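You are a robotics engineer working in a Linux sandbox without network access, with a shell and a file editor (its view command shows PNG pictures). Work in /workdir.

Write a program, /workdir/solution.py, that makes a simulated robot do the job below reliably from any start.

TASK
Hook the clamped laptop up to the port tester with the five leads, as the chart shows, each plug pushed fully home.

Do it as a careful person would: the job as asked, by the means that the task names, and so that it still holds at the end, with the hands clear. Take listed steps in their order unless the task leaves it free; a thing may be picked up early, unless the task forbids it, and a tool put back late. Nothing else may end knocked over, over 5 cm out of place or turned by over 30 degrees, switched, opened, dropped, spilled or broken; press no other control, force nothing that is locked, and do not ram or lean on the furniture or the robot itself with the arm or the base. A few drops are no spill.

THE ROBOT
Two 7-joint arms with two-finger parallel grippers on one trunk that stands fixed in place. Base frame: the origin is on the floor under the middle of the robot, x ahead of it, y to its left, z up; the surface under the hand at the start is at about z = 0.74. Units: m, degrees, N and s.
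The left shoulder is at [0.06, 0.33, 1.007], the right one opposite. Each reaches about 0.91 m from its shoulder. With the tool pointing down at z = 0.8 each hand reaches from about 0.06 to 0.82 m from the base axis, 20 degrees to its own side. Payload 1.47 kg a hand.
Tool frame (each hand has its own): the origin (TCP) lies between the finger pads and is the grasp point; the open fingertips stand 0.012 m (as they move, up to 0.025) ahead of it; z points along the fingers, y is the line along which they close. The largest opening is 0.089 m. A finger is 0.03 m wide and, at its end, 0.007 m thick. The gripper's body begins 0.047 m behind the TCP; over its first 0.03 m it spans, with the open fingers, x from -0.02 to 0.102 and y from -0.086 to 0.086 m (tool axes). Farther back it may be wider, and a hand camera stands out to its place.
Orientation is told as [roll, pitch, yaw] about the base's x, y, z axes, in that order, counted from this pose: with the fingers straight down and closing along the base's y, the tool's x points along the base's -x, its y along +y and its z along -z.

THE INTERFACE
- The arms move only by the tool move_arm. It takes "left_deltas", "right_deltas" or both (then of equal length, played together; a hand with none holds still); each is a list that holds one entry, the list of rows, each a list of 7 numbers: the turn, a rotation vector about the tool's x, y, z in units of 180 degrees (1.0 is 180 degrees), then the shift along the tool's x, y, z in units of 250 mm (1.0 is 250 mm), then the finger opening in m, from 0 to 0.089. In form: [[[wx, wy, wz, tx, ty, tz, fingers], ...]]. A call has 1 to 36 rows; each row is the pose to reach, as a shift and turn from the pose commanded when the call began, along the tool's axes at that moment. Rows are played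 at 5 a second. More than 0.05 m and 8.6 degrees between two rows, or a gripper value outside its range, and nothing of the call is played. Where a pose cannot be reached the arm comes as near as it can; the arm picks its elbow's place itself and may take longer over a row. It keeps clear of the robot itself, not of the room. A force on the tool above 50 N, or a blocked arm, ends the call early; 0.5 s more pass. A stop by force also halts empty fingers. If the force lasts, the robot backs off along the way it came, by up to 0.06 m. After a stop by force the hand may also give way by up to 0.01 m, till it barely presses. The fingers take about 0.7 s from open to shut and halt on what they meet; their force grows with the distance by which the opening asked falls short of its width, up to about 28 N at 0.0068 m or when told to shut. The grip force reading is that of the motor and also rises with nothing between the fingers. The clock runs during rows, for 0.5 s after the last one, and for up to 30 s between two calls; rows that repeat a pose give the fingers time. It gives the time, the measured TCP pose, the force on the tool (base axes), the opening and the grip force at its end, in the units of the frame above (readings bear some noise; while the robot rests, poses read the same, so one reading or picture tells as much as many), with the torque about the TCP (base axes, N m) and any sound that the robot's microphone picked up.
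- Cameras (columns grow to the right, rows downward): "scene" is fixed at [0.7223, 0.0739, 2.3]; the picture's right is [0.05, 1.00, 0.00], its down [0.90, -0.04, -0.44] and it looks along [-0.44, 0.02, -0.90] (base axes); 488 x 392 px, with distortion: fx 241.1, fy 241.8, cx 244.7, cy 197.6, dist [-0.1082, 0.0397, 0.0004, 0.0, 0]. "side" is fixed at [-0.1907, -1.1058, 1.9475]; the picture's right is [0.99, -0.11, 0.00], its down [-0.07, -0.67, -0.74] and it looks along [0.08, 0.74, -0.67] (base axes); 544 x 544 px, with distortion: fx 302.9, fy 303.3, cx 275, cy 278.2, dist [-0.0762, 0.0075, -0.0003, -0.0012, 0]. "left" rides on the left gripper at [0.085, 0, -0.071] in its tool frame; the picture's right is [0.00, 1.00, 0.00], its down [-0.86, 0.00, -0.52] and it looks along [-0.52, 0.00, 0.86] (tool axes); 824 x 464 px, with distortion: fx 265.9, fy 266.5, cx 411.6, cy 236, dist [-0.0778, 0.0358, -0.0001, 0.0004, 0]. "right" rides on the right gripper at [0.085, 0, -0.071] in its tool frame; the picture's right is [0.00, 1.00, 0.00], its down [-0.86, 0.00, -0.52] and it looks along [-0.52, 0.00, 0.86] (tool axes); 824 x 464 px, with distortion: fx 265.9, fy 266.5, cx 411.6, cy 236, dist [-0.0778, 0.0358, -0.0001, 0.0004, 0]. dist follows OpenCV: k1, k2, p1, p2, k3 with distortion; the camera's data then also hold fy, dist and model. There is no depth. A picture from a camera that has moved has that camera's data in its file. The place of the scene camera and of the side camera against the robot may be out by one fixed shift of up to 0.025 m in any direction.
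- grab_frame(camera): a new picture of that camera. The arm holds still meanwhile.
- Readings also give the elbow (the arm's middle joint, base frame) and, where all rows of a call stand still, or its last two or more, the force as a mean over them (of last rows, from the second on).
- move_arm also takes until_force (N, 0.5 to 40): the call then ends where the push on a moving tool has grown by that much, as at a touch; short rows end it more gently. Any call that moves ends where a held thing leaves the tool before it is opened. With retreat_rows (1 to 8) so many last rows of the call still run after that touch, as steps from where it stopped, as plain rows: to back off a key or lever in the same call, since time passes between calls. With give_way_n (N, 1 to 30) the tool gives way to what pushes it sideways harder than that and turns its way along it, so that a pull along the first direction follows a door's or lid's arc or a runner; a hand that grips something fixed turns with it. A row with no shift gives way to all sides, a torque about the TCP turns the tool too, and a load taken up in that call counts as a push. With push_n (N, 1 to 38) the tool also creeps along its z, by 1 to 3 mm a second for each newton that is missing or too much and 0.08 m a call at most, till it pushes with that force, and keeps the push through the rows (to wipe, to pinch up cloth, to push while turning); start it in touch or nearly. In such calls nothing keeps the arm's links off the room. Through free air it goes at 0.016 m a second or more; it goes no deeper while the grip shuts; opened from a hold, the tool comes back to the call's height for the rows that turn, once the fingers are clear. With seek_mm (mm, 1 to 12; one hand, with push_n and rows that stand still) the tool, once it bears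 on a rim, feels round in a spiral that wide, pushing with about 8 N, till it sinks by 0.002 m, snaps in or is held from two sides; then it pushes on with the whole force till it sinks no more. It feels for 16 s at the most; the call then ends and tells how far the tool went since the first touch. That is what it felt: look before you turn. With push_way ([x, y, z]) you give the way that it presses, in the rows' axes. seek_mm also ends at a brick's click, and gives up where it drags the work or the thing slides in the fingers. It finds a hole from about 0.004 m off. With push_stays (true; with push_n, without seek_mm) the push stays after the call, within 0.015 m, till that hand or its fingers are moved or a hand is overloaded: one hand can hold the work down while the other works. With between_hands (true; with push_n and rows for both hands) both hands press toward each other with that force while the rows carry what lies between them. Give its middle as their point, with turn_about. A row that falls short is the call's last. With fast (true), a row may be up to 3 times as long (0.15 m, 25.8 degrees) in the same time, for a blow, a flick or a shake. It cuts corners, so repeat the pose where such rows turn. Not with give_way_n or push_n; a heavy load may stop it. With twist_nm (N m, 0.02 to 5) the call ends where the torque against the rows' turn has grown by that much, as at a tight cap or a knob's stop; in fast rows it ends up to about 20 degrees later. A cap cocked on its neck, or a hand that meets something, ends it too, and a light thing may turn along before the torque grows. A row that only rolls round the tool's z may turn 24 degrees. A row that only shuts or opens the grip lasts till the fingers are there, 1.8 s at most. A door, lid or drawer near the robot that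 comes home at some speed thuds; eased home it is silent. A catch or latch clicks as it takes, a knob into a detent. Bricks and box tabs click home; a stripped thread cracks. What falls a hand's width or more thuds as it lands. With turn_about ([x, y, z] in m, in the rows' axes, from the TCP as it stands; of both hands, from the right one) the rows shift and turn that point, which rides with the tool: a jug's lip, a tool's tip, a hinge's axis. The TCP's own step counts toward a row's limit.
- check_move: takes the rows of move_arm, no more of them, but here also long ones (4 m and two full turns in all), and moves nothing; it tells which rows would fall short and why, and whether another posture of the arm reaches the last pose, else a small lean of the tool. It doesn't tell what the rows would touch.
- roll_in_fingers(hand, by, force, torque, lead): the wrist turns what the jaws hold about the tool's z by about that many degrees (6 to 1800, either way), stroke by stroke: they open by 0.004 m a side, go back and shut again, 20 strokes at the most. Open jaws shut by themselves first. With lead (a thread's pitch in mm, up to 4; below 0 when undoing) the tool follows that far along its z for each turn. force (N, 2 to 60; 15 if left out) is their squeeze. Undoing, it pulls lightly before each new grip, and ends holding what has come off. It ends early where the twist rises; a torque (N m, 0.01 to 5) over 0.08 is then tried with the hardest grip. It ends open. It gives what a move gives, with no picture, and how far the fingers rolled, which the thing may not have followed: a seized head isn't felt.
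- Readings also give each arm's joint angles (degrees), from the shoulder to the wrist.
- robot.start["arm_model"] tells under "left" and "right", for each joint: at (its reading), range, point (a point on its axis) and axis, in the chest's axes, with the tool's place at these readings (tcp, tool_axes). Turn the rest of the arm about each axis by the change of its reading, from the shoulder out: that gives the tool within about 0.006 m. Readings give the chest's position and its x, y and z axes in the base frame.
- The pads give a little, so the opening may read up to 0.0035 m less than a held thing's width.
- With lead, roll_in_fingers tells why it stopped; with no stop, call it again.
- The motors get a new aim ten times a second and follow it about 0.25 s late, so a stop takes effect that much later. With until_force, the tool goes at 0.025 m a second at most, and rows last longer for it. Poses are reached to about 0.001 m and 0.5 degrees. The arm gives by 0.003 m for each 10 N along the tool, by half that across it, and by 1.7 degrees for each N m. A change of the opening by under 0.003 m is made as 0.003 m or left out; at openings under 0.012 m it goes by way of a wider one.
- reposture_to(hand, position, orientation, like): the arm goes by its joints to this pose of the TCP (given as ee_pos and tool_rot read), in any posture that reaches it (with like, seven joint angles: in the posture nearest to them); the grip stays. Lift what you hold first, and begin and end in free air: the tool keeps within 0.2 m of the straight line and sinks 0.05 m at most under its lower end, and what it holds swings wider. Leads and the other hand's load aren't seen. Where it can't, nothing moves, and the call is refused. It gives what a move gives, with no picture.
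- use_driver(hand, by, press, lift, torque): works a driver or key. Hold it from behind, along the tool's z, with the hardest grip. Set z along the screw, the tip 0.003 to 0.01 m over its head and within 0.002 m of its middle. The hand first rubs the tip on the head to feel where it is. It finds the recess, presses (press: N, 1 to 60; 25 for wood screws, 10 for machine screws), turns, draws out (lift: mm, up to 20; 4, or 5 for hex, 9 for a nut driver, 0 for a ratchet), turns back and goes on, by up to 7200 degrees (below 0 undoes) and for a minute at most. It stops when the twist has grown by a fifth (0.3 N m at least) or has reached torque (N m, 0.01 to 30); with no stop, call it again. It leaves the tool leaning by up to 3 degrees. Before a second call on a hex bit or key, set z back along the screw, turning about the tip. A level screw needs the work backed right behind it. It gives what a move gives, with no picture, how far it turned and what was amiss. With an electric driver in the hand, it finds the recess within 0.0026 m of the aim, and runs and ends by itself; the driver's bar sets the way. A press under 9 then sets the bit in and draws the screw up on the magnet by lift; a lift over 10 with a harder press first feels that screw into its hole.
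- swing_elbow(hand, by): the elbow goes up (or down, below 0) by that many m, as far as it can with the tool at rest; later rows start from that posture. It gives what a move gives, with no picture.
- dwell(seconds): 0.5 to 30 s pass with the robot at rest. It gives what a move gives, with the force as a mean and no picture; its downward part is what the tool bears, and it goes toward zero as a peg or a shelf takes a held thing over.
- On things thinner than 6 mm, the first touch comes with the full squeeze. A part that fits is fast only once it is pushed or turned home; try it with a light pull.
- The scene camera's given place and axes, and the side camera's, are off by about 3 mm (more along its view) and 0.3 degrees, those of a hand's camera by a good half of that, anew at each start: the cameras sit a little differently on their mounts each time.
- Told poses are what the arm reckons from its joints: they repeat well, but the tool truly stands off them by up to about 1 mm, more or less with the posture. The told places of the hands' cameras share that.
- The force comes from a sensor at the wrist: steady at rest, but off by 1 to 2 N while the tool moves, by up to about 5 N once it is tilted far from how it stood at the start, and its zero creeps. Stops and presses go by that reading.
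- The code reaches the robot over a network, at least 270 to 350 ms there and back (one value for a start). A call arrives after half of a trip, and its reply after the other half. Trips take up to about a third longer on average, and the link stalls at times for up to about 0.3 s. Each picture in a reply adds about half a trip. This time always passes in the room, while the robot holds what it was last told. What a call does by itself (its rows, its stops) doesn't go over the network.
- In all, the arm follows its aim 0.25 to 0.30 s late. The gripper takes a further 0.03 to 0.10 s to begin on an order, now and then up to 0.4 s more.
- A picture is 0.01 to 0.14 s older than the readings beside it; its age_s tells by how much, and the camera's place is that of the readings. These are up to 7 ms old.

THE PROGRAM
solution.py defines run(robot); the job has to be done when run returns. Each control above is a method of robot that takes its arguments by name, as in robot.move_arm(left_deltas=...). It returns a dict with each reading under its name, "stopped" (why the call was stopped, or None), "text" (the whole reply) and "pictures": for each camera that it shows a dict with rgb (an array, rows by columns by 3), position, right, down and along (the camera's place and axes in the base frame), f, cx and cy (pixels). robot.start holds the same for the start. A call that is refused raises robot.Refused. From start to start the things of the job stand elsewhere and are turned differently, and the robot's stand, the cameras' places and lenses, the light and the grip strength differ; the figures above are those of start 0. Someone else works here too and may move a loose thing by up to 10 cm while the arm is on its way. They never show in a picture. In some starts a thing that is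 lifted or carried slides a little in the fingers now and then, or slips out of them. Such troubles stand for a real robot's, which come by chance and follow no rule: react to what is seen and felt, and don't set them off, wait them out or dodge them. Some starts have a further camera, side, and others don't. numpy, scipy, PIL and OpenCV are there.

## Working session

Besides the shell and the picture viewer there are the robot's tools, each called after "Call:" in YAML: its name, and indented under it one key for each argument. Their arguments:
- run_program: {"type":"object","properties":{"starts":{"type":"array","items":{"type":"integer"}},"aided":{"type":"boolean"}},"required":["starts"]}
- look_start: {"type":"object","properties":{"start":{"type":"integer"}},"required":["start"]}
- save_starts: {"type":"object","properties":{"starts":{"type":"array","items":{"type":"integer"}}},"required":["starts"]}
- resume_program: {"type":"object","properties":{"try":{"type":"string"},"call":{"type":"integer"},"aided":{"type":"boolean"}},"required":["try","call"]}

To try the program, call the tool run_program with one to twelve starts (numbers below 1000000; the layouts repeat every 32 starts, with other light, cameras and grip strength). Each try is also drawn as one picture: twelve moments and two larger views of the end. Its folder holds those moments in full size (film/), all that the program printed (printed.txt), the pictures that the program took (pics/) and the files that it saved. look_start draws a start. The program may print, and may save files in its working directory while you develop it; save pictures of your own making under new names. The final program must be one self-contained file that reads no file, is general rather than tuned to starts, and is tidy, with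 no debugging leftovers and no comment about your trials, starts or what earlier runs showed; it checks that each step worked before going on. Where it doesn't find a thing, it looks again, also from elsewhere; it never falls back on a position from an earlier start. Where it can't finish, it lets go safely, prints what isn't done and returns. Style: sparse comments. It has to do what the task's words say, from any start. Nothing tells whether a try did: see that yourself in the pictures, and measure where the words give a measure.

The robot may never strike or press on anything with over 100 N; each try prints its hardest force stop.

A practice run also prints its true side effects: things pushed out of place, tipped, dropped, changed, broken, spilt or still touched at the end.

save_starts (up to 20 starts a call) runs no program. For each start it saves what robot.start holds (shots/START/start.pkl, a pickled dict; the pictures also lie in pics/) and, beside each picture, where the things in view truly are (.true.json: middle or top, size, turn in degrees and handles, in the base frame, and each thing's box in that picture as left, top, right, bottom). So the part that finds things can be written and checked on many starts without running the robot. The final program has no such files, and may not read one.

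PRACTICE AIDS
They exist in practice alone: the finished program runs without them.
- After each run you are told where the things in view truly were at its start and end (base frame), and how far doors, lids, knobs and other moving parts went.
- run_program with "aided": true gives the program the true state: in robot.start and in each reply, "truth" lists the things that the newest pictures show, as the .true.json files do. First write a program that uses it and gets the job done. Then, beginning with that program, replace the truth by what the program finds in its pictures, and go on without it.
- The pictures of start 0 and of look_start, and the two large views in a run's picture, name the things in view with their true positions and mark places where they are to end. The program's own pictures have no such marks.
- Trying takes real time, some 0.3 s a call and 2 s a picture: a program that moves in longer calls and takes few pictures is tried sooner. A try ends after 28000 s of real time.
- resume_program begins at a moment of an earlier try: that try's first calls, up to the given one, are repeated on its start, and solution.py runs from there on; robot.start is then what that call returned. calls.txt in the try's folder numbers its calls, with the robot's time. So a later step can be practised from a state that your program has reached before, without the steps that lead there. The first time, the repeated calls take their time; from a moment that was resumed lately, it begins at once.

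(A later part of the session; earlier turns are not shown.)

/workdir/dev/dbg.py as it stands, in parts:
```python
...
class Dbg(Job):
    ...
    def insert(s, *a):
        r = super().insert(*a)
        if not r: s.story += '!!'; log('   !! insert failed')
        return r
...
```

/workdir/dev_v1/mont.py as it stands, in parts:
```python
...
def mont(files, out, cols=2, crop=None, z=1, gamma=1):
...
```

```bash
cd /workdir && cat dev/p5.py
```

```text
DEVICE = {'left': 'laptop', 'right': 'tester'}
OTHER = {'left': 'right', 'right': 'left'}
WORK_DEPTH = 0.348
SAFE_DEPTH = 0.24
LEAD_SPAN = 0.41
LEAN = -15
GRIP_BACK = 0.006
GRIP_GAP = 0.004
PINCH_OPENING = 0.018
MOST_STEPS = 60
ELBOW_OUT = [-40, 35, 80, 85, -28, 96, -140]

# A grip is the hand, the turn of its tool against what it takes, and its lean.
Grip = namedtuple('Grip', 'hand flip pitch')
Step = namedtuple('Step', 'cost kind place details')


def in_reach(hand, place, yaw, pitch):
    """Whether an arm gets its tool down on the bench at this place and yaw."""
    arm = (place + 0.25 * np.sin(np.radians(pitch)) * way(yaw)) * [1, SIDE[hand]] - [0.06, 0.33]
    return 0.24 < np.linalg.norm(arm) < 0.70 and bearing(arm) - 28 < SIDE[hand] * yaw < 172


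def bend(first, second):
    """How far a cord turns left between its plugs once both point ahead; the laptop's plug comes first, or it would loop."""
    run = np.r_[[first.place], first.cord[:50], second.cord[:50][::-1], [second.place]]
    return wrap(np.diff(bearing(np.diff(run, axis=0).T))).sum() + wrap(first.yaw) - wrap(second.yaw)


class Bench:
    """What the robot sees of the devices and the leads."""

    def __init__(self, robot):
        self.robot, self.arms = robot, Arms(robot)
        self.shift = {hand: np.zeros(3) for hand in HANDS}
        self.panel, self.plugs, self.hung, self.filled, self.map = {}, {}, {}, set(), None

    @property
    def face(self):
        return np.mean([pose[0] for pose in self.panel.values()])

    @property
    def middle(self):
        return np.mean([pose[1] for pose in self.panel.values()])

    def port(self, name, hand):
        pose, labels = self.panel[hand], [port[0] for port in PANELS[DEVICE[hand]]['ports']]
        slot = (len(labels) - 1) / 2 - labels.index(LEADS[name].ports[hand == 'right'])
        return pose[:2] + slot * PORT_PITCH * way(pose[3] + 90)

    def empty(self, name):
        return [hand for hand in HANDS if (name, hand) not in self.filled]

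    def bound(self, name):
        """A lead's loose plugs, each with the hand whose device it goes into."""
        hands, plugs = self.empty(name), self.plugs[name]
        if len(hands) > len(plugs) > 0 and (plugs[0].cord[-1] - plugs[0].place) @ way(plugs[0].yaw + 90) > 0:
            hands.reverse()
        return list(zip(hands, plugs))

    def view(self, hand):
        return View(self.arms.picture(hand), self.shift[hand])

    def above(self, hand, depth, side, height, pitch):
        """The pose that holds a hand's camera over its half of the bench."""
        turn = attitude(0, pitch)
        return np.array([self.face - depth, self.middle + side * SIDE[hand], TABLE + height]) - turn @ CAMERA, turn

    def find_panels(self):
        """Finds both rows of ports from afar, then measures them from close by; tells whether that worked."""
        pictures = self.robot.start['pictures']
        for x, y in ((0.45, 0.12), (0.38, 0.2), (0.52, 0.2), (0.45, 0.12)):
            rough = {hand: search_panel(View(pictures[hand]), DEVICE[hand]) for hand in HANDS}
            gap = rough['left'][1] - rough['right'][1]
            if min(score for score, _ in rough.values()) > 0.4 and abs(gap[0]) < 0.05 and 0.2 < gap[1] < 0.45:
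                self.panel = {hand: pose for hand, (_, pose) in rough.items()}
                if self.measure_panels():
                    return True
            self.arms.move({hand: (np.array([x, y * SIDE[hand], TABLE + 0.25]), attitude(0, LEAN)) for hand in HANDS}, settle=2)
            pictures = {hand: self.arms.picture(hand) for hand in HANDS}
        return False

    def measure_panels(self):
        self.arms.move({hand: self.above(hand, 0.33, 0.17, 0.2, 10) for hand in HANDS})
        for hand in HANDS:
            contrast, shift = mounting_shift(self.arms.picture(hand))
            self.shift[hand] = shift * (contrast > 0.2)
        self.arms.move({hand: (np.array([pose[0] - 0.022, pose[1], TABLE + 0.11]), attitude(0, LEAN))
                        for hand, pose in self.panel.items()}, settle=2)
        for hand in HANDS:
            view = self.view(hand)
            fits = [fit_panel(view, DEVICE[hand], self.panel[hand] + [0, slip * PORT_PITCH, 0, 0]) for slip in (0, -1, 1)]
            share, self.panel[hand] = max(fits, key=lambda fit: fit[0])
            if share < 0.65:
                return False
        return True

    def hidden(self, grid):
        """Where the devices stand, and what lies beyond the bench's front edge."""
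        mask = grid[..., 0] < self.face - WORK_DEPTH
        for hand, pose in self.panel.items():
            mask |= (grid[..., 0] > pose[0] - 0.003) & (np.abs(grid[..., 1] - pose[1]) < PANELS[DEVICE[hand]]['half'] / 1000 + 0.03)
        return mask

    def stub(self, name, hand):
        """Where the cord of a plug that sits in its port shows on the map."""
        eye = self.map.eyes[HANDS.index(hand)]
        return eye[:2] + (self.port(name, hand) - [0.042, 0] - eye[:2]) * (eye[2] - TABLE - 0.003) / (eye[2] - TABLE - PORT_HEIGHT)

    def seated(self, name, hand):
        """Whether the map shows a lead's cord coming out of its port."""
        stub = patch(self.stub(name, hand), 0, np.linspace(-0.01, 0.006, 5), np.linspace(-0.004, 0.004, 5))
        return self.map.at(self.map.share[name], stub).reshape(5, 5).max(1).mean() > 0.3

    def step_back(self, side=0.17):
        """Both hands high over the bench, with the elbows swung out, where the wrists can turn farthest."""
        self.arms.opening = dict.fromkeys(HANDS, WIDE)
        poses = {hand: self.above(hand, 0.222, side, 0.405, 8) for hand in HANDS}
        self.arms.move(poses, settle=1)
        for hand, (place, _) in poses.items():
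            if np.abs(np.subtract(self.arms.reading[hand + '_joint angles'], ELBOW_OUT))[:3].max() > 35:
                self.arms.reposture(hand, place, [0, 8, 0], ELBOW_OUT)

    def survey(self, side=0.17):
        self.step_back(side)
        centre = np.array([self.face, self.middle])
        self.map = Map([self.view(hand) for hand in HANDS], centre + [-0.35, -0.52], centre + [0.02, 0.44], 0.001, self.hidden)
        self.filled = {port for port in self.filled if self.seated(*port)}
        self.hung = {(name, hand): self.map.trace(name, self.stub(name, hand), 0) for name, hand in self.filled}
        for name in LEADS:
            found = [plug for plug in (self.map.plugs(name) if self.empty(name) else []) if self.is_loose(name, plug.place, 0.03)]
            self.plugs[name] = sorted(found, key=lambda plug: not plug.shows)[:len(self.empty(name))]
        for name in LEADS:
            lacking = len(self.empty(name)) - len(self.plugs[name])
            if lacking:
                self.plugs[name] += self.covered_plugs(name)[:lacking]
            if len(self.plugs[name]) == 2 and bend(*self.plugs[name]) < 0:
                self.plugs[name].reverse()

    def is_loose(self, name, place, margin):
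        return all(np.linalg.norm(place - self.stub(*port)) > margin for port in self.filled if port[0] == name)

    def covered_plugs(self, name):
        """Where plugs that don't show must lie, going by their cord."""
        def end_of(run, hidden):
            yaw = bearing(run[-1] - run[-7])
            cord = np.r_[run, run[-1] + np.outer(np.arange(1, hidden + 1), CORD_STEP * way(yaw))][::-1]
            return Plug(cord[0] + (BODY / 2 + BOOT) * way(yaw), yaw, cord[:CORD_STEPS // 2], False)

        def on_bench(run):
            return self.face - run[-1, 0] < WORK_DEPTH - 0.015

        starts = [(self.stub(*port), 0) for port in self.filled if port[0] == name] + [(plug.cord[0], plug.yaw) for plug in self.plugs[name]]
        runs = [run for start in starts for run in [self.map.trace(name, *start, CORD_STEPS)] if len(run) > CORD_STEPS // 2]
        traced = [end_of(run, CORD_STEPS - len(run)) for run in runs]
        if runs and on_bench(runs[0]):
            return traced
        known = (cv2.dilate(self.map.clutter.astype(np.uint8), disc(0.03 / self.map.res)) > 0) | (self.face - self.map.grid[..., 0] < 0.06)
        for cord in [*self.hung.values(), *(np.r_[[plug.place], plug.cord] for plugs in self.plugs.values() for plug in plugs)]:
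            known |= self.map.tube(cord, 0.012)
        cord = self.map.stray_cord(name, known)
        if cord is None or len(cord) < 24:
            return traced
        own = [plug.cord for plug in self.plugs[name]] + [run for port, run in self.hung.items() if port[0] == name]
        return [end_of(run[:-4], 0) for run in (cord, cord[::-1])
                if on_bench(run) and all(distance.cdist(run[-8:], each).min() > 0.005 for each in own)] + traced

    def room(self, name, plug):
        """Each cell's distance from all that the fingers should miss, and from all but the cords that lie flat."""
        own = self.map.tube(plug.cord, 0.009) | self.map.tube(plug.place + np.outer([-0.02, 0.022], way(plug.yaw)), LEADS[name].width / 2 + 0.009)
        bulky = cv2.dilate((self.map.clutter & ~self.hidden(self.map.grid)).astype(np.uint8), disc(0.024 / self.map.res)) > 0
        solid = bulky | self.map.clutter | ~self.map.seen | (self.face - self.map.grid[..., 0] < 0.006)
        cords = np.zeros_like(solid)
        for other, lead in LEADS.items():
            # Shadows and metal pass for black and white, so those leads count only where they were traced.
            lying = (self.map.share[other] > 0.4) & (np.std(lead.tint) > 0)
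            for each in self.plugs[other]:
                if each is not plug:
                    lying |= self.map.tube(each.cord, 0.002)
                    solid |= self.map.tube(each.place + np.outer([-0.017, 0.014], way(each.yaw)), lead.width / 2)
            for port, cord in self.hung.items():
                if port[0] == other:
                    lying |= self.map.tube(cord, 0.002)
                    solid |= self.map.tube(cord[:17] - [0.005, 0], 0.016) | self.map.tube(self.port(*port) - [[0, 0], [0.045, 0]], 0.035)
            cords |= lying & ~(own & (other == name))
        return [cv2.distanceTransform(1 - taken.astype(np.uint8), cv2.DIST_L2, 3) * self.map.res for taken in (solid | cords, solid)]


class Planner(Bench):
    """Chooses the next step: plug in, lay a plug elsewhere, or draw it into the open by its cord."""

    def __init__(self, robot):
        super().__init__(robot)
        self.history = []

    def tried(self, name, kind, place):
        return sum(lead == name and step.kind == kind and np.linalg.norm(step.place - place) < 0.02 for lead, step in self.history)

    def can_work(self, hand, place, yaw, pitch=LEAN):
        """Whether a hand gets down here, with its body short of the devices and of the bottles beside the tester."""
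        x, y = patch(place, yaw, np.array([0.02, -0.102]) + 0.0013 * pitch, [-0.075, 0, 0.075]).T
        return in_reach(hand, place, wrap(yaw), pitch) and bool(np.all(self.face - x > np.where(y < self.middle - 0.34, 0.045, 0)))

    def grips(self, place, yaw, pitch=LEAN):
        """The grips that reach a place, the handiest first."""
        grips = [Grip(hand, flip, pitch) for flip in (0, 180) for hand in HANDS if self.can_work(hand, place, yaw + flip, pitch)]
        return sorted(grips, key=lambda grip: (grip.flip, -SIDE[grip.hand] * place[1]))

    def grasp_room(self, name, place, yaw, room, ahead=0.012):
        reach = LEADS[name].width / 2 + GRIP_GAP + 0.007
        return self.map.at(room, patch(place, yaw, np.linspace(-0.021, ahead, 11), np.linspace(-reach, reach, 11))).min()

    def slack(self, name, place, length):
        """Whether so much cord reaches from a lead's plugged-in end to this place."""
        return all(np.linalg.norm(place - self.port(*port) + [0.038, 0]) < length for port in self.filled if port[0] == name)

    def stays_on(self, name, plug, end, length):
        """Whether the plug's partner keeps away from the front edge when so much of its cord is pulled to a place."""
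        for other in self.plugs[name]:
            gap = other.place - end
            if other is not plug and np.linalg.norm(gap) > length + 0.01 and self.face - (end + length * way(bearing(gap)))[0] > SAFE_DEPTH:
                return False
        return True

    def hindrance(self, name, hand, partner):
        """What it costs to plug in while the other plug lies here: the cord would loop across it, or tow it along."""
        gap = self.port(name, hand) - partner
        return 5 * (SIDE[hand] * gap[1] < 0.07) + 3 * (np.linalg.norm(gap) > LEAD_SPAN)

    def drags(self, name, plug, bound_for, room):
        """The ways to pinch a plug's cord and pull it, so that the plug comes to lie in the open."""
        reach = PINCH_OPENING / 2 + 0.007
        for i in range(5, min(len(plug.cord) - 2, 52), 3):
            start, yaw = plug.cord[i], bearing(plug.cord[i - 2] - plug.cord[i + 2])
            free = self.map.at(room, patch(start, yaw, np.linspace(-0.015, 0.015, 9), np.linspace(-reach, reach, 9)))
            bare = self.map.at(self.map.share[name], plug.cord[i - 2:i + 3]).mean() > 0.3
            pinch = 5 * max(0, 1 - free.min() / 0.004) + 10 * np.mean(free == 0) + 6 * (not bare) + 3 * self.tried(name, 'drag', start)
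            grips = sorted(self.grips(start, yaw, 0), key=lambda grip: abs(wrap(yaw + grip.flip)) > 90)
            length = BODY / 2 + BOOT + i * CORD_STEP
            for swing in range(-60, 61, 12) if grips and self.face - start[0] < WORK_DEPTH - 0.01 else ():
                for pull in np.arange(0.03, 0.27, 0.015):
                    end = start + pull * way(bearing(start - plug.place) + swing)
                    facing = bearing(plug.place - end)
                    place = end + length * way(facing)
                    if not (0.24 < end[0] < self.face - 0.06 and self.face - place[0] < SAFE_DEPTH + 0.04 * (self.face - end[0] < 0.3) and
                            self.slack(name, end, LEAD_SPAN - i * CORD_STEP) and self.stays_on(name, plug, end, LEAD_SPAN - length)):
                        continue
                    grip = next((grip for grip in grips if self.can_work(grip.hand, end, facing + grip.flip, 0)), None)
                    if grip:
                        track = np.linspace(start, end, 30)
                        sweeps = self.map.at(room, track[self.face - track[:, 0] < WORK_DEPTH - 0.012]).min(initial=1) < 0.008
                        # The plug tends to end a little short.
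                        short = place + 0.02 * way(facing)
                        lands = min(self.grasp_room(name, each, facing, room) for each in (place, short))
                        takers = set(self.grips(place, facing)) & set(self.grips(short, facing))
                        cost = (pinch + 4 * sweeps + 3 * max(0, 1 - lands / 0.01) + max(0, 1 - lands / 0.04) + 3 * (not takers) +
                                (Grip(bound_for, 0, LEAN) not in takers) + 0.01 * abs(swing) + 2 * pull + 0.5 * (abs(wrap(yaw + grip.flip)) > 90))
                        yield Step(cost, 'drag', start, (grip.hand, (start, yaw + grip.flip), (end, facing + grip.flip)))

    def best_spot(self, name, plug, grip, bound_for, room):
        """The cost, place and yaw of an open spot in the middle for a held plug to be taken up from again."""
        options = [(9, plug.place, plug.yaw)]
        partners = [other.place for other in self.plugs[name] if other is not plug]
        for yaw in SIDE[bound_for] * np.array([60, 35, 15, -15]):
            for depth in np.arange(0.12, 0.285, 0.01):
                for side in np.arange(-0.2, 0.2, 0.01):
                    place = np.array([self.face - depth, self.middle + side])
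                    if self.can_work(grip.hand, place, yaw + grip.flip, grip.pitch) and self.slack(name, place, LEAD_SPAN - 0.05):
                        stretch = max([np.linalg.norm(place - other) - 0.34 for other in partners] + [0])
                        takes = all(self.can_work(bound_for, place, yaw + turn * SIDE[bound_for]) for turn in (0, 40))
                        hinders = len(partners) * self.hindrance(name, OTHER[bound_for], place + [0, 0.015 * SIDE[OTHER[bound_for]]])
                        cost = (3 * max(0, 1 - self.grasp_room(name, place, yaw, room, 0.027) / 0.015) + 5 * (not takes) + hinders +
                                20 * stretch + 4 * abs(side) + 4 * abs(depth - 0.23) + 0.01 * abs(SIDE[bound_for] * yaw - 35))
                        options.append((cost, place, yaw))
        return min(options, key=lambda option: option[0])

    def spare_spot(self, name, plug, grip):
        bound_for = next(hand for hand, each in self.bound(name) if each is plug)
        return self.best_spot(name, plug, grip, bound_for, self.room(name, plug)[0])[1:]

    def steps(self, name):
        """All that could be done next about a lead."""
        pairs = self.bound(name)
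        rooms = {hand: self.room(name, plug) for hand, plug in pairs}
        clear = {hand: [plug.shows and self.grasp_room(name, plug.place, plug.yaw, room) > 0.0015 for room in rooms[hand]] for hand, plug in pairs}
        ready = {hand: clear[hand][0] and bool(self.grips(plug.place, plug.yaw)) for hand, plug in pairs}
        stray = max(pairs, key=lambda pair: SIDE[pair[0]] * (self.middle - pair[1].place[1]), default=[None])[0]
        for hand, plug in pairs:
            under = any(distance.cdist(plug.cord[:40], cord).min() < 0.004 for port, cord in self.hung.items() if port[0] != name)
            waits = len(self.empty(name)) == 2 and not ready.get(OTHER[hand])
            takes = clear[hand][0] and self.can_work(hand, plug.place, plug.yaw)
            if takes:
                cost = sum(self.hindrance(name, hand, other.place) for _, other in pairs if other is not plug)
                cost += np.linalg.norm(self.port(name, hand) - plug.place) + 4 * waits + 0.5 * under
                yield Step(cost + 2 * self.tried(name, 'plug_in', plug.place), 'plug_in', plug.place, (plug, hand))
            grips = self.grips(plug.place, plug.yaw, LEAN if clear[hand][0] else 0)
            if clear[hand][1] and grips:
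                cost, *spot = self.best_spot(name, plug, grips[0], hand, rooms[hand][0])
                cost += 1.5 + 1.5 * waits + 3 * under + 1.5 * (not clear[hand][0]) + 3 * (ready[hand] and hand != stray)
                yield Step(cost + 3 * self.tried(name, 'relay', plug.place), 'relay', plug.place, (plug, grips[0], spot))
            drag = min(self.drags(name, plug, hand, rooms[hand][0]), key=lambda step: step.cost, default=None)
            if drag:
                yield drag._replace(cost=drag.cost + 1 + 3 * (ready[hand] and not (under and hand == stray)))

    def rank(self, name):
        """Leads that are begun come first, then those that lie on top, then those that lie in the middle."""
        covers = sum(sum(self.map.lies_over(name, plug.cord, other, each.cord) for plug in self.plugs[name] for each in self.plugs[other]) < 0
                     for other in LEADS if other != name)
        aside = abs(np.mean([plug.place[1] for plug in self.plugs[name]]) - self.middle)
        begun = 8 * (len(self.empty(name)) == 1) + 5 * any(lead == name for lead, _ in self.history[-1:])
        return 5 * min(covers, 1) + 20 * aside - begun

    def next_step(self):
        best = (np.inf, None, None)
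        for rank, name in sorted((self.rank(name), name) for name in LEADS if self.plugs[name]):
            for step in self.steps(name) if rank < best[0] else ():
                total = rank + step.cost + 2 * max(0, step.cost - 4.5)
                if total < best[0]:
                    best = (total, name, step)
        return best[1:]
```

```bash
cd /workdir && cat dev/p6.py; cat dev/dbg.py; cat dev/build.sh dev/bx.sh; cat dev/x9.py
```

```text
def grasp_pose(place, yaw, grip):
    """Leaning fingers reach down to the bench; upright ones stay above the cords beside a plug."""
    turn = attitude(yaw + grip.flip, grip.pitch)
    return np.r_[place - GRIP_BACK * way(yaw + grip.flip), TABLE + (0.0044 if grip.pitch else 0.003)] - FINGER * turn[:, 2], turn


class Job(Planner):
    """Carries the steps out."""

    def __init__(self, robot):
        super().__init__(robot)
        self.seats, self.leaning_to = {}, 1

    def approach(self, hand, place, turn):
        """Brings one hand to a pose over the bench while the other steps aside."""
        goals = {hand: (place, turn), OTHER[hand]: (np.array([0.38, -0.52 * SIDE[hand], 1.1]), attitude(-20 * SIDE[hand]))}
        return self.arms.move(goals, settle=1) or self.arms.move({hand: goals[hand]}, settle=1)

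    def lower(self, hand, place, turn):
        """Sets the fingers down by feel; tells how far above the aim they came to rest."""
        self.arms.move({hand: (place + 0.02 * UP, turn)})
        self.arms.move({hand: (place, turn)}, step=0.004, until_force=5, settle=1)
        return self.arms.pose(hand)[0][2] - place[2]

    def let_go(self, hand, opening):
        self.arms.grip(hand, opening)
        self.arms.shift(hand, [-0.01, 0, TABLE + 0.13 - self.arms.pose(hand)[0][2]])

    def holds(self, hand, width):
        return self.arms.opening[hand] == 0 and abs(self.arms.reading[hand + '_opening'] - width) < 0.0013

    def pick(self, name, plug, grip):
        """Takes a plug up; gives the TCP's height at which it had lain, or None."""
        lead, arms, hand, yaw = LEADS[name], self.arms, grip.hand, plug.yaw + grip.flip
        arms.opening[hand] = lead.width + 2 * GRIP_GAP
        over = next((p for p in plug.place + np.outer([0.05, 0.025], way(yaw)) if self.can_work(hand, p, yaw, grip.pitch)), plug.place)
        if not self.approach(hand, np.r_[over, TABLE + 0.115], attitude(yaw, grip.pitch)):
            return None
        *lie, contrast = fit_plug(self.view(hand), name, plug.place, plug.yaw)
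        if contrast < 0.45:
            return None
        if self.lower(hand, *grasp_pose(*lie, grip)) < 0.003:
            arms.grip(hand, 0)
        level = arms.pose(hand)[0][2]
        if self.holds(hand, lead.width):
            arms.shift(hand, np.r_[-0.02 * way(plug.yaw), 0.11], step=0.03)
            return level if self.holds(hand, lead.width) else None
        if self.holds(hand, lead.height):
            place, facing = self.spare_spot(name, plug, grip)
            self.tip_over(name, hand, (lie[0], lie[1] + grip.flip), (place, facing + grip.flip))
        self.let_go(hand, lead.width + 2 * GRIP_GAP)
        return None

    def tip_over(self, name, hand, lie, spot):
        """Takes a plug that lies on its side by its upper edge, and pushes it past its balance at an open spot."""
        lead, arms, (place, yaw) = LEADS[name], self.arms, spot
        self.leaning_to = -self.leaning_to
        leaning = attitude(yaw, 0, -52 * self.leaning_to)
        arms.grip(hand, lead.height + 2 * GRIP_GAP)
        arms.move({hand: (np.r_[lie[0], TABLE + lead.width - 0.005 + FINGER], attitude(lie[1]))}, step=0.01, settle=1)
        arms.grip(hand, 0)
        arms.shift(hand, 0.09 * UP)
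        arms.move({hand: (np.r_[place, TABLE + 0.12], attitude(yaw))}, step=0.03)
        arms.move({hand: (np.r_[place, TABLE + 0.08] - FINGER * leaning[:, 2], leaning)})
        arms.move({hand: (np.r_[place, TABLE + 0.013] - FINGER * leaning[:, 2], leaning)}, step=0.004, until_force=4, settle=1)
        arms.grip(hand, lead.height + 0.003)
        arms.shift(hand, np.r_[0.025 * self.leaning_to * way(yaw + 90), 0], step=0.003, until_force=4)
        arms.move({hand: (arms.pose(hand)[0] + 0.08 * UP, attitude(yaw))})

    def put_down(self, name, grip, level, spot):
        place, turn = grasp_pose(*spot, grip)
        self.arms.move({grip.hand: (np.r_[place[:2], level + 0.11], turn)}, step=0.03)
        self.lower(grip.hand, np.r_[place[:2], level + 0.0005], turn)
        self.let_go(grip.hand, LEADS[name].width + 2 * GRIP_GAP)

    def relay(self, name, plug, grip, spot):
        level = self.pick(name, plug, grip)
        if level is not None:
            self.put_down(name, grip, level, spot)

    def push(self, hand, home, turn, force):
        """Pushes straight at the panel; gives how far the tool has got beyond the plug's home."""
        self.arms.move({hand: (home + 0.016 * heading(self.panel[hand][3])[0], turn)}, step=0.0016, until_force=force)
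        return self.arms.pose(hand)[0][0] - home[0]

    def insert(self, name, hand, level):
        """Pushes the held plug into its port; tells whether it snapped home."""
        lead, arms = LEADS[name], self.arms
        ahead, turn = heading(self.panel[hand][3])[0], attitude(self.panel[hand][3], LEAN)
        home = np.r_[self.port(name, hand), level + PORT_HEIGHT - lead.height / 2] - (BODY / 2 + GRIP_BACK + FINGER * turn[0, 2]) * ahead
        before, snaps = home - (lead.tip + 0.011) * ahead, arms.sounds.count('snap')

        def pending():
            return arms.sounds.count('snap') == snaps and self.holds(hand, lead.width)

        if len(self.empty(name)) == 1:
            # The cord goes over what still lies on the bench.
            arms.move({hand: (np.r_[(arms.pose(hand)[0] + before)[:2] / 2, TABLE + 0.21], turn)}, step=0.03)
        if not (arms.move({hand: (before + 0.06 * UP, turn)}, step=0.03) and self.holds(hand, lead.width)):
            return False
        if arms.move({hand: (before, turn)}, step=0.005, until_force=5, settle=1):
            depth = self.push(hand, home, turn, 26)
            if pending() and depth < -0.005:
                arms.move({hand: (home + (depth - 0.003) * ahead, turn)}, step=0.01, settle=1)
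                arms.play({hand: [np.zeros(6)] * 5}, push_n=24, seek_mm=6, push_way=[float(v) for v in ahead @ turn])
                depth = arms.pose(hand)[0][0] - home[0]
            if pending() and depth > -0.005:
                # The fingers may have met the panel first: take the plug farther back.
                arms.grip(hand, lead.width + 0.004)
                arms.shift(hand, -0.005 * ahead, step=0.01, settle=1)
                arms.grip(hand, 0)
                if pending():
                    self.push(hand, arms.pose(hand)[0], turn, 33)
            if arms.sounds.count('snap') > snaps:
                self.seats[name, hand] = (arms.pose(hand)[0] - 0.006 * ahead, turn)
                return True
            arms.shift(hand, (before - arms.pose(hand)[0]) @ ahead * ahead, step=0.004)
        arms.shift(hand, 0.06 * UP - 0.005 * ahead, step=0.02)
        return False

    def plug_in(self, name, plug, hand):
        grip = Grip(hand, 0, LEAN)
        level = self.pick(name, plug, grip)
        if level is None:
            return
        if self.insert(name, hand, level):
            self.filled.add((name, hand))
        elif self.arms.reading[hand + '_opening'] > 0.002:
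            return self.put_down(name, grip, level, self.spare_spot(name, plug, grip))
        self.let_go(hand, LEADS[name].width + 2 * GRIP_GAP)

    def press_again(self, name, hand):
        place, turn = self.seats[name, hand]
        self.arms.opening[hand] = LEADS[name].width + 2 * GRIP_GAP
        if self.approach(hand, place + 0.07 * UP, turn) and self.arms.move({hand: (place, turn)}, step=0.005, until_force=5, settle=1):
            self.arms.grip(hand, 0)
            if self.holds(hand, LEADS[name].width):
                self.push(hand, place, turn, 26)
        self.let_go(hand, LEADS[name].width + 2 * GRIP_GAP)

    def drag(self, name, hand, start, end):
        arms, turn, level = self.arms, attitude(start[1]), TABLE + FINGER - 0.0003
        arms.opening[hand] = PINCH_OPENING
        if not self.approach(hand, np.r_[start[0], TABLE + 0.12], turn):
            return
        if self.lower(hand, np.r_[start[0], level], turn) < 0.0025 and 0.001 < arms.grip(hand, 0) < 0.005:
            arms.move({hand: (np.r_[0.9 * start[0] + 0.1 * end[0], level + 0.008], turn)}, step=0.01)
            arms.move({hand: (np.r_[end[0], level + 0.008], attitude(end[1]))}, step=0.008, until_force=5)
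        self.let_go(hand, PINCH_OPENING)

    def look_for_step(self):
        for side in (0.17, 0.27, 0.12):
            self.survey(side)
            name, step = self.next_step()
            if step or not any(map(self.empty, LEADS)):
                break
        return name, step

    def work(self):
        pops = 0
        for _ in range(MOST_STEPS):
            name, step = self.look_for_step()
            if step:
                self.history.append((name, step))
                getattr(self, step.kind)(name, *step.details)
            elif self.arms.sounds.count('pop') > pops:
                # A plug may have come out of its latch and still sit in its port.
                pops = self.arms.sounds.count('pop')
                for port in sorted(self.filled):
                    self.press_again(*port)
            else:
                return
        self.survey()

    def stand_down(self):
        """Sets down what a hand still holds, and raises both hands."""
        for hand in HANDS:
            if self.arms.opening[hand] == 0:
                self.arms.shift(hand, (TABLE + FINGER - self.arms.pose(hand)[0][2]) * UP, step=0.004, until_force=4)
                self.let_go(hand, self.arms.reading[hand + '_opening'] + 2 * GRIP_GAP)
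            self.arms.shift(hand, max(0, TABLE + 0.25 - self.arms.pose(hand)[0][2]) * UP)


def run(robot):
    job = Job(robot)
    try:
        if job.find_panels():
            job.work()
        else:
            print('The ports were not found.')
    except robot.Refused as refusal:
        print('A move was refused:', refusal)
    finally:
        job.stand_down()
    for name, lead in LEADS.items():
        for hand in job.empty(name):
            print(f'Not done: the {name} lead is not in the {DEVICE[hand]}, port {lead.ports[hand == "right"]}.')


import pickle, traceback
np.set_printoptions(precision=3, suppress=True, linewidth=200)
class Spy:
    def __init__(s, r): s.r, s.n, s.start, s.clock, s.last = r, 0, r.start, 0, {}
    def __getattr__(s, k):
        f = getattr(s.r, k)
        if k == 'Refused': return f
        def g(*a, **kw):
            o = f(*a, **kw); s.n += 1; s.clock = o.get('clock', s.clock)
            if k == 'grab_frame': s.last[kw['camera']] = s.n; s.truth = o.get('truth')
            st = o.get('stopped')
            if o.get('heard') and o['heard'] != 'snap': log('  !! heard', o['heard'], 'call', s.n)
            if k == 'reposture_to': log('  reposture', kw['hand'])
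            if st and 'as much as was asked' not in st: log('  !! stopped', st[:110], 'call', s.n)
            if 'out of reach' in o.get('text', '') or 'fell short' in o.get('text', ''): log('  !! reach', s.n, [l for l in o['text'].split('\n') if 'reach' in l or 'short' in l][0][:150])
            return o
        return g
LOG = open('log.txt', 'w')
def log(*a): print(*a, file=LOG, flush=True)
class Dbg(Job):
    k = -1; story = ''
    def survey(s, *a):
        was = set(s.filled); r = super().survey(*a); s.k += 1
        if was - s.filled: log('  !! unseated', was - s.filled); s.story += ' (unseated)'
        s.im, s.P = draw(s.map, s.plugs, s.hung)
        s.save('')
        pickle.dump(dict(shift=s.shift, panel=s.panel, filled=was, pics=dict(s.robot.last), call=s.robot.n, history=[(n, t.kind, t.place) for n, t in s.history]), open(f's{s.k:02d}.pkl', 'wb'))
        miss = [n for n in LEADS if len(s.plugs[n]) < len(s.empty(n))]
        if miss: log(f'  !! survey {s.k} misses', miss); s.story += '?'
        return r
    def save(s, tag):
        cv2.putText(s.im, f'{s.k} {tag}', (5, 45), 0, 0.7, (0, 255, 255), 2); cv2.imwrite(f'm{s.k:02d}.png', s.im)
    def next_step(s):
        name, t = super().next_step()
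        if t:
            log(f'{s.k} t={s.robot.clock:.0f} call {s.robot.n}', told(s, name, t)); mark(s.im, s.P, t); s.save(f'{t.kind} {name} c{t.cost:.1f}')
            s.story += ' ' + dict(drag='d', relay='r', plug_in='I')[t.kind] + name[0] + ('%.0f' % t.cost if t.cost > 3.5 else '')
        return name, t
    def pick(s, *a):
        r = super().pick(*a)
        if r is None: s.story += '!'; log('   !! pick failed')
        return r
    def insert(s, *a):
        r = super().insert(*a)
        if not r: s.story += '!!'; log('   !! insert failed')
        return r
    def lower(s, hand, place, turn):
        r = super().lower(hand, place, turn)
        if r > 0.002: log('   lower rest %.4f' % r); s.story += '^'
        return r
    def holds(s, hand, w):
        r = super().holds(hand, w)
        if not r: log('   !! opening', s.arms.reading[hand + '_opening'])
        return r
    def push(s, hand, home, turn, force):
        r = super().push(hand, home, turn, force); e = (s.arms.pose(hand)[0] - home) * 1000
        ok = 'snap' in str(s.arms.reading.get('heard'))
        if not ok or abs(e).max() > 2.5: log('   push', force, e, s.arms.reading.get('heard'))
        if not ok: s.story += ' (nosnap)'
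        return r
    def tip_over(s, *a): s.story += '(tip)'; return super().tip_over(*a)
    def press_again(s, *a): s.story += ' P'; return super().press_again(*a)
def logged(f, pick):
    def g(*a):
        r = f(*a); log('   ', f.__name__, '%.2f' % r[pick], r[1] * 1000 if f.__name__ == 'mounting_shift' else ''); return r
    return g
search_panel, fit_panel, mounting_shift, fit_plug = logged(search_panel, 0), logged(fit_panel, 0), logged(mounting_shift, 0), logged(fit_plug, 2)
def run(robot):
    j = Dbg(Spy(robot))
    try: j.find_panels() and j.work(); j.stand_down()
    except Exception: log(traceback.format_exc()); j.story += ' EXC'
    print(len(j.filled), 'filled', j.story)
cd /workdir; cat dev/p1.py dev/p2.py dev/p3.py dev/p4.py dev/p5.py dev/p6.py dev/draw.py dev/dbg.py > solution.py
# bx.sh xfile run k : experiment build with the saved state of survey k
cd /workdir; cat dev/p1.py dev/p2.py dev/p3.py dev/p4.py dev/p5.py dev/p6.py dev/draw.py > solution.py
python - $2 $3 >> solution.py <<'P'
import sys,pickle
s=pickle.load(open(f'runs/{sys.argv[1]}/s{int(sys.argv[2]):02d}.pkl','rb'))
print('STATE=',dict(shift={k:v.tolist() for k,v in s['shift'].items()},panel={k:v.tolist() for k,v in s['panel'].items()},filled=sorted(s['filled'])))
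print('call',s['call']-2,file=sys.stderr)
P
cat dev/$1.py >> solution.py

np.set_printoptions(precision=1,suppress=True,linewidth=200)
def restore(robot,s):
    j=Job(robot); j.shift={k:np.array(v) for k,v in s['shift'].items()}; j.panel={k:np.array(v) for k,v in s['panel'].items()}; j.filled=set(map(tuple,s['filled'])); return j
def run(robot):
    j=restore(robot,STATE); a=j.arms; j.survey(); name,step=j.next_step(); plug,hand=step.details
    pl=a.play; n=[0]
    def play(c,**k):
        pl(c,**k); n[0]+=1
        r=robot.grab_frame(camera=hand); robot.grab_frame(camera='left'); t=[t for t in robot.grab_frame(camera='scene')['truth'] if t['name']=='video plug']
        print(n[0],[x.get('yaw') for x in t],a.reading[hand+'_force'],a.reading[hand+'_opening'])
    a.play=play
    j.plug_in(name,plug,hand)
```

Call:
resume_program:
  try: "028_start35"
  call: 63
  aided: true

```text
start 35: the program ran to its end; ended at 197 s after 48 calls; force stops 0; side effects: none; picture: runs/029_start35/film.png
truly, at the start (base frame, m): power lead middle [0.474, 0.041, 0.743]; power plug middle [0.594, 0.106, 0.746], turned -79.0 degrees; power plug middle [0.613, 0.051, 0.746], turned -74.0 degrees; network lead middle [0.491, -0.351, 0.743]; network plug middle [0.621, -0.304, 0.747], turned -82.0 degrees; network plug middle [0.629, -0.362, 0.747], turned -82.0 degrees; video lead middle [0.45, 0.034, 0.745]; video plug middle [0.572, -0.038, 0.746], turned -131.0 degrees; video plug middle [0.523, -0.079, 0.746], turned -129.0 degrees; data lead middle [0.508, 0.296, 0.743]; data plug middle [0.632, 0.239, 0.745], turned -127.0 degrees; data plug middle [0.598, 0.193, 0.745], turned -127.0 degrees; sound lead middle [0.473, -0.153, 0.743]; sound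 plug middle [0.613, -0.148, 0.745], turned -100.0 degrees; sound plug middle [0.603, -0.205, 0.745], turned -100.0 degrees; swab tube middle [0.675, -0.437, 0.784], turned -90.0 degrees
truly, at the end (base frame, m): power lead middle [0.569, 0.029, 0.761]; power plug middle [0.671, 0.193, 0.782], turned -90.0 degrees; power plug middle [0.671, -0.134, 0.782], turned -90.0 degrees; network lead middle [0.491, -0.351, 0.743]; network plug middle [0.621, -0.304, 0.747], turned -82.0 degrees; network plug middle [0.629, -0.362, 0.747], turned -82.0 degrees; video lead middle [0.568, -0.041, 0.769]; video plug middle [0.669, 0.125, 0.784], turned -83.0 degrees; video plug middle [0.671, -0.2, 0.782], turned -90.0 degrees; data lead middle [0.508, 0.296, 0.743]; data plug middle [0.632, 0.239, 0.745], turned -127.0 degrees; data plug middle [0.598, 0.193, 0.745], turned -127.0 degrees; sound lead middle [0.473, -0.153, 0.743]; sound plug middle [0.613, -0.148, 0.745], turned -100.0 degrees; sound plug middle [0.603, -0.205, 0.745], turned -100.0 degrees; hookup chart middle [0.912, -0.223, 0.873], turned -91.0 degrees
1 [-90.0, -90.0] [-0.2, 0.0, -0.6] 0.0203
2 [-90.0, -90.0] [0.0, -0.2, -0.7] 0.0203
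3 [-90.0, -90.0] [-0.2, -0.1, -0.4] 0.0203
4 [-90.0, -90.0] [-0.3, 0.0, -0.6] 0.0119
5 [-90.0, -90.0] [0.4, -0.6, -1.2] 0.0119
6 [-83.0, -90.0] [0.4, 1.3, -3.3] 0.0119
7 [-83.0, -90.0] [-0.2, -0.1, -1.2] 0.0119
8 [-83.0, -90.0] [0.0, -0.3, -0.7] 0.0119
9 [-83.0, -90.0] [-2.9, 0.4, -0.9] 0.0119
10 [-83.0, -90.0] [0.0, -0.3, -0.5] 0.02
11 [-83.0, -90.0] [0.1, -0.1, -0.6] 0.02
```

```bash
cd /workdir && ls runs/029_start35/pics | tail -50; cat runs/029_start35/calls.txt | tail -50 | cut -c1-150; cat dev/mont.py
```

```text
102_scene.json
102_scene.png
104_right.json
104_right.png
105_left.json
105_left.png
106_scene.json
106_scene.png
108_right.json
108_right.png
109_left.json
109_left.png
110_scene.json
110_scene.png
112_right.json
112_right.png
113_left.json
113_left.png
114_scene.json
114_scene.png
116_right.json
116_right.png
117_left.json
117_left.png
118_scene.json
118_scene.png
120_right.json
120_right.png
121_left.json
121_left.png
122_scene.json
122_scene.png
124_right.json
124_right.png
125_left.json
125_left.png
126_scene.json
126_scene.png
128_right.json
128_right.png
129_left.json
129_left.png
130_scene.json
130_scene.png
132_right.json
132_right.png
133_left.json
133_left.png
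134_scene.json
134_scene.png
62 143.6 s move_arm
63 146.5 s move_arm
64 147.8 s move_arm
65 148.1 s grab_frame
66 148.7 s grab_frame
67 156.4 s move_arm
68 156.7 s grab_frame
69 157.3 s grab_frame
70 158.0 s grab_frame
71 158.4 s grab_frame
72 160.8 s move_arm
73 161.1 s grab_frame
74 161.6 s grab_frame
75 162.1 s grab_frame
76 164.3 s move_arm
77 164.7 s grab_frame
78 165.2 s grab_frame
79 165.8 s grab_frame
80 167.2 s move_arm
81 167.6 s grab_frame
82 168.1 s grab_frame
83 168.6 s grab_frame
84 170.5 s move_arm
85 170.8 s grab_frame
86 171.3 s grab_frame
87 171.8 s grab_frame
88 173.8 s move_arm
89 174.2 s grab_frame
90 174.8 s grab_frame
91 175.3 s grab_frame
92 177.4 s move_arm
93 177.8 s grab_frame
94 178.3 s grab_frame
95 178.8 s grab_frame
96 182.5 s move_arm
97 182.9 s grab_frame
98 183.3 s grab_frame
99 183.8 s grab_frame
100 189.1 s move_arm
101 189.5 s grab_frame
102 190.0 s grab_frame
103 190.6 s grab_frame
104 192.1 s move_arm
105 192.4 s grab_frame
106 192.9 s grab_frame
107 193.4 s grab_frame
108 195.1 s move_arm
109 195.4 s grab_frame
110 196.0 s grab_frame
111 196.5 s grab_frame
import cv2, numpy as np, sys
def mont(files, out, cols=2, crop=None, z=1, gamma=1):
    ims=[]
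    for f in files:
        im=cv2.imread(f) if isinstance(f,str) else f
        if crop: im=im[crop[1]:crop[3],crop[0]:crop[2]]
        if z!=1: im=cv2.resize(im,None,fx=z,fy=z,interpolation=cv2.INTER_CUBIC)
        if gamma!=1: im=(255*(im/255.)**gamma).astype(np.uint8)
        im=im.copy()
        if isinstance(f,str): cv2.putText(im,f.split('/')[-1],(3,im.shape[0]-5),0,0.45,(0,255,255),1)
        ims.append(im)
    H=max(i.shape[0] for i in ims); W=max(i.shape[1] for i in ims)
    ims=[cv2.copyMakeBorder(i,0,H-i.shape[0],0,W-i.shape[1],0) for i in ims]
    while len(ims)%cols: ims.append(np.zeros_like(ims[0]))
    cv2.imwrite(out,np.vstack([np.hstack(ims[i:i+cols]) for i in range(0,len(ims),cols)]))
```

```bash
cd /workdir && python -c "
import sys; sys.path.insert(0,'dev')
from mont import mont
p='runs/029_start35/pics/'
import glob
fs=sorted(glob.glob(p+'*'))
print([f.split('/')[-1] for f in fs if f.endswith('png')][:40])
mont([p+'108_right.png',p+'109_left.png',p+'112_right.png',p+'113_left.png',p+'116_right.png',p+'117_left.png'],'v/a.png',2)
"
```

```text
['086_left.png', '087_right.png', '090_right.png', '092_left.png', '093_scene.png', '094_right.png', '096_right.png', '097_left.png', '098_scene.png', '100_right.png', '101_left.png', '102_scene.png', '104_right.png', '105_left.png', '106_scene.png', '108_right.png', '109_left.png', '110_scene.png', '112_right.png', '113_left.png', '114_scene.png', '116_right.png', '117_left.png', '118_scene.png', '120_right.png', '121_left.png', '122_scene.png', '124_right.png', '125_left.png', '126_scene.png', '128_right.png', '129_left.png', '130_scene.png', '132_right.png', '133_left.png', '134_scene.png']
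```

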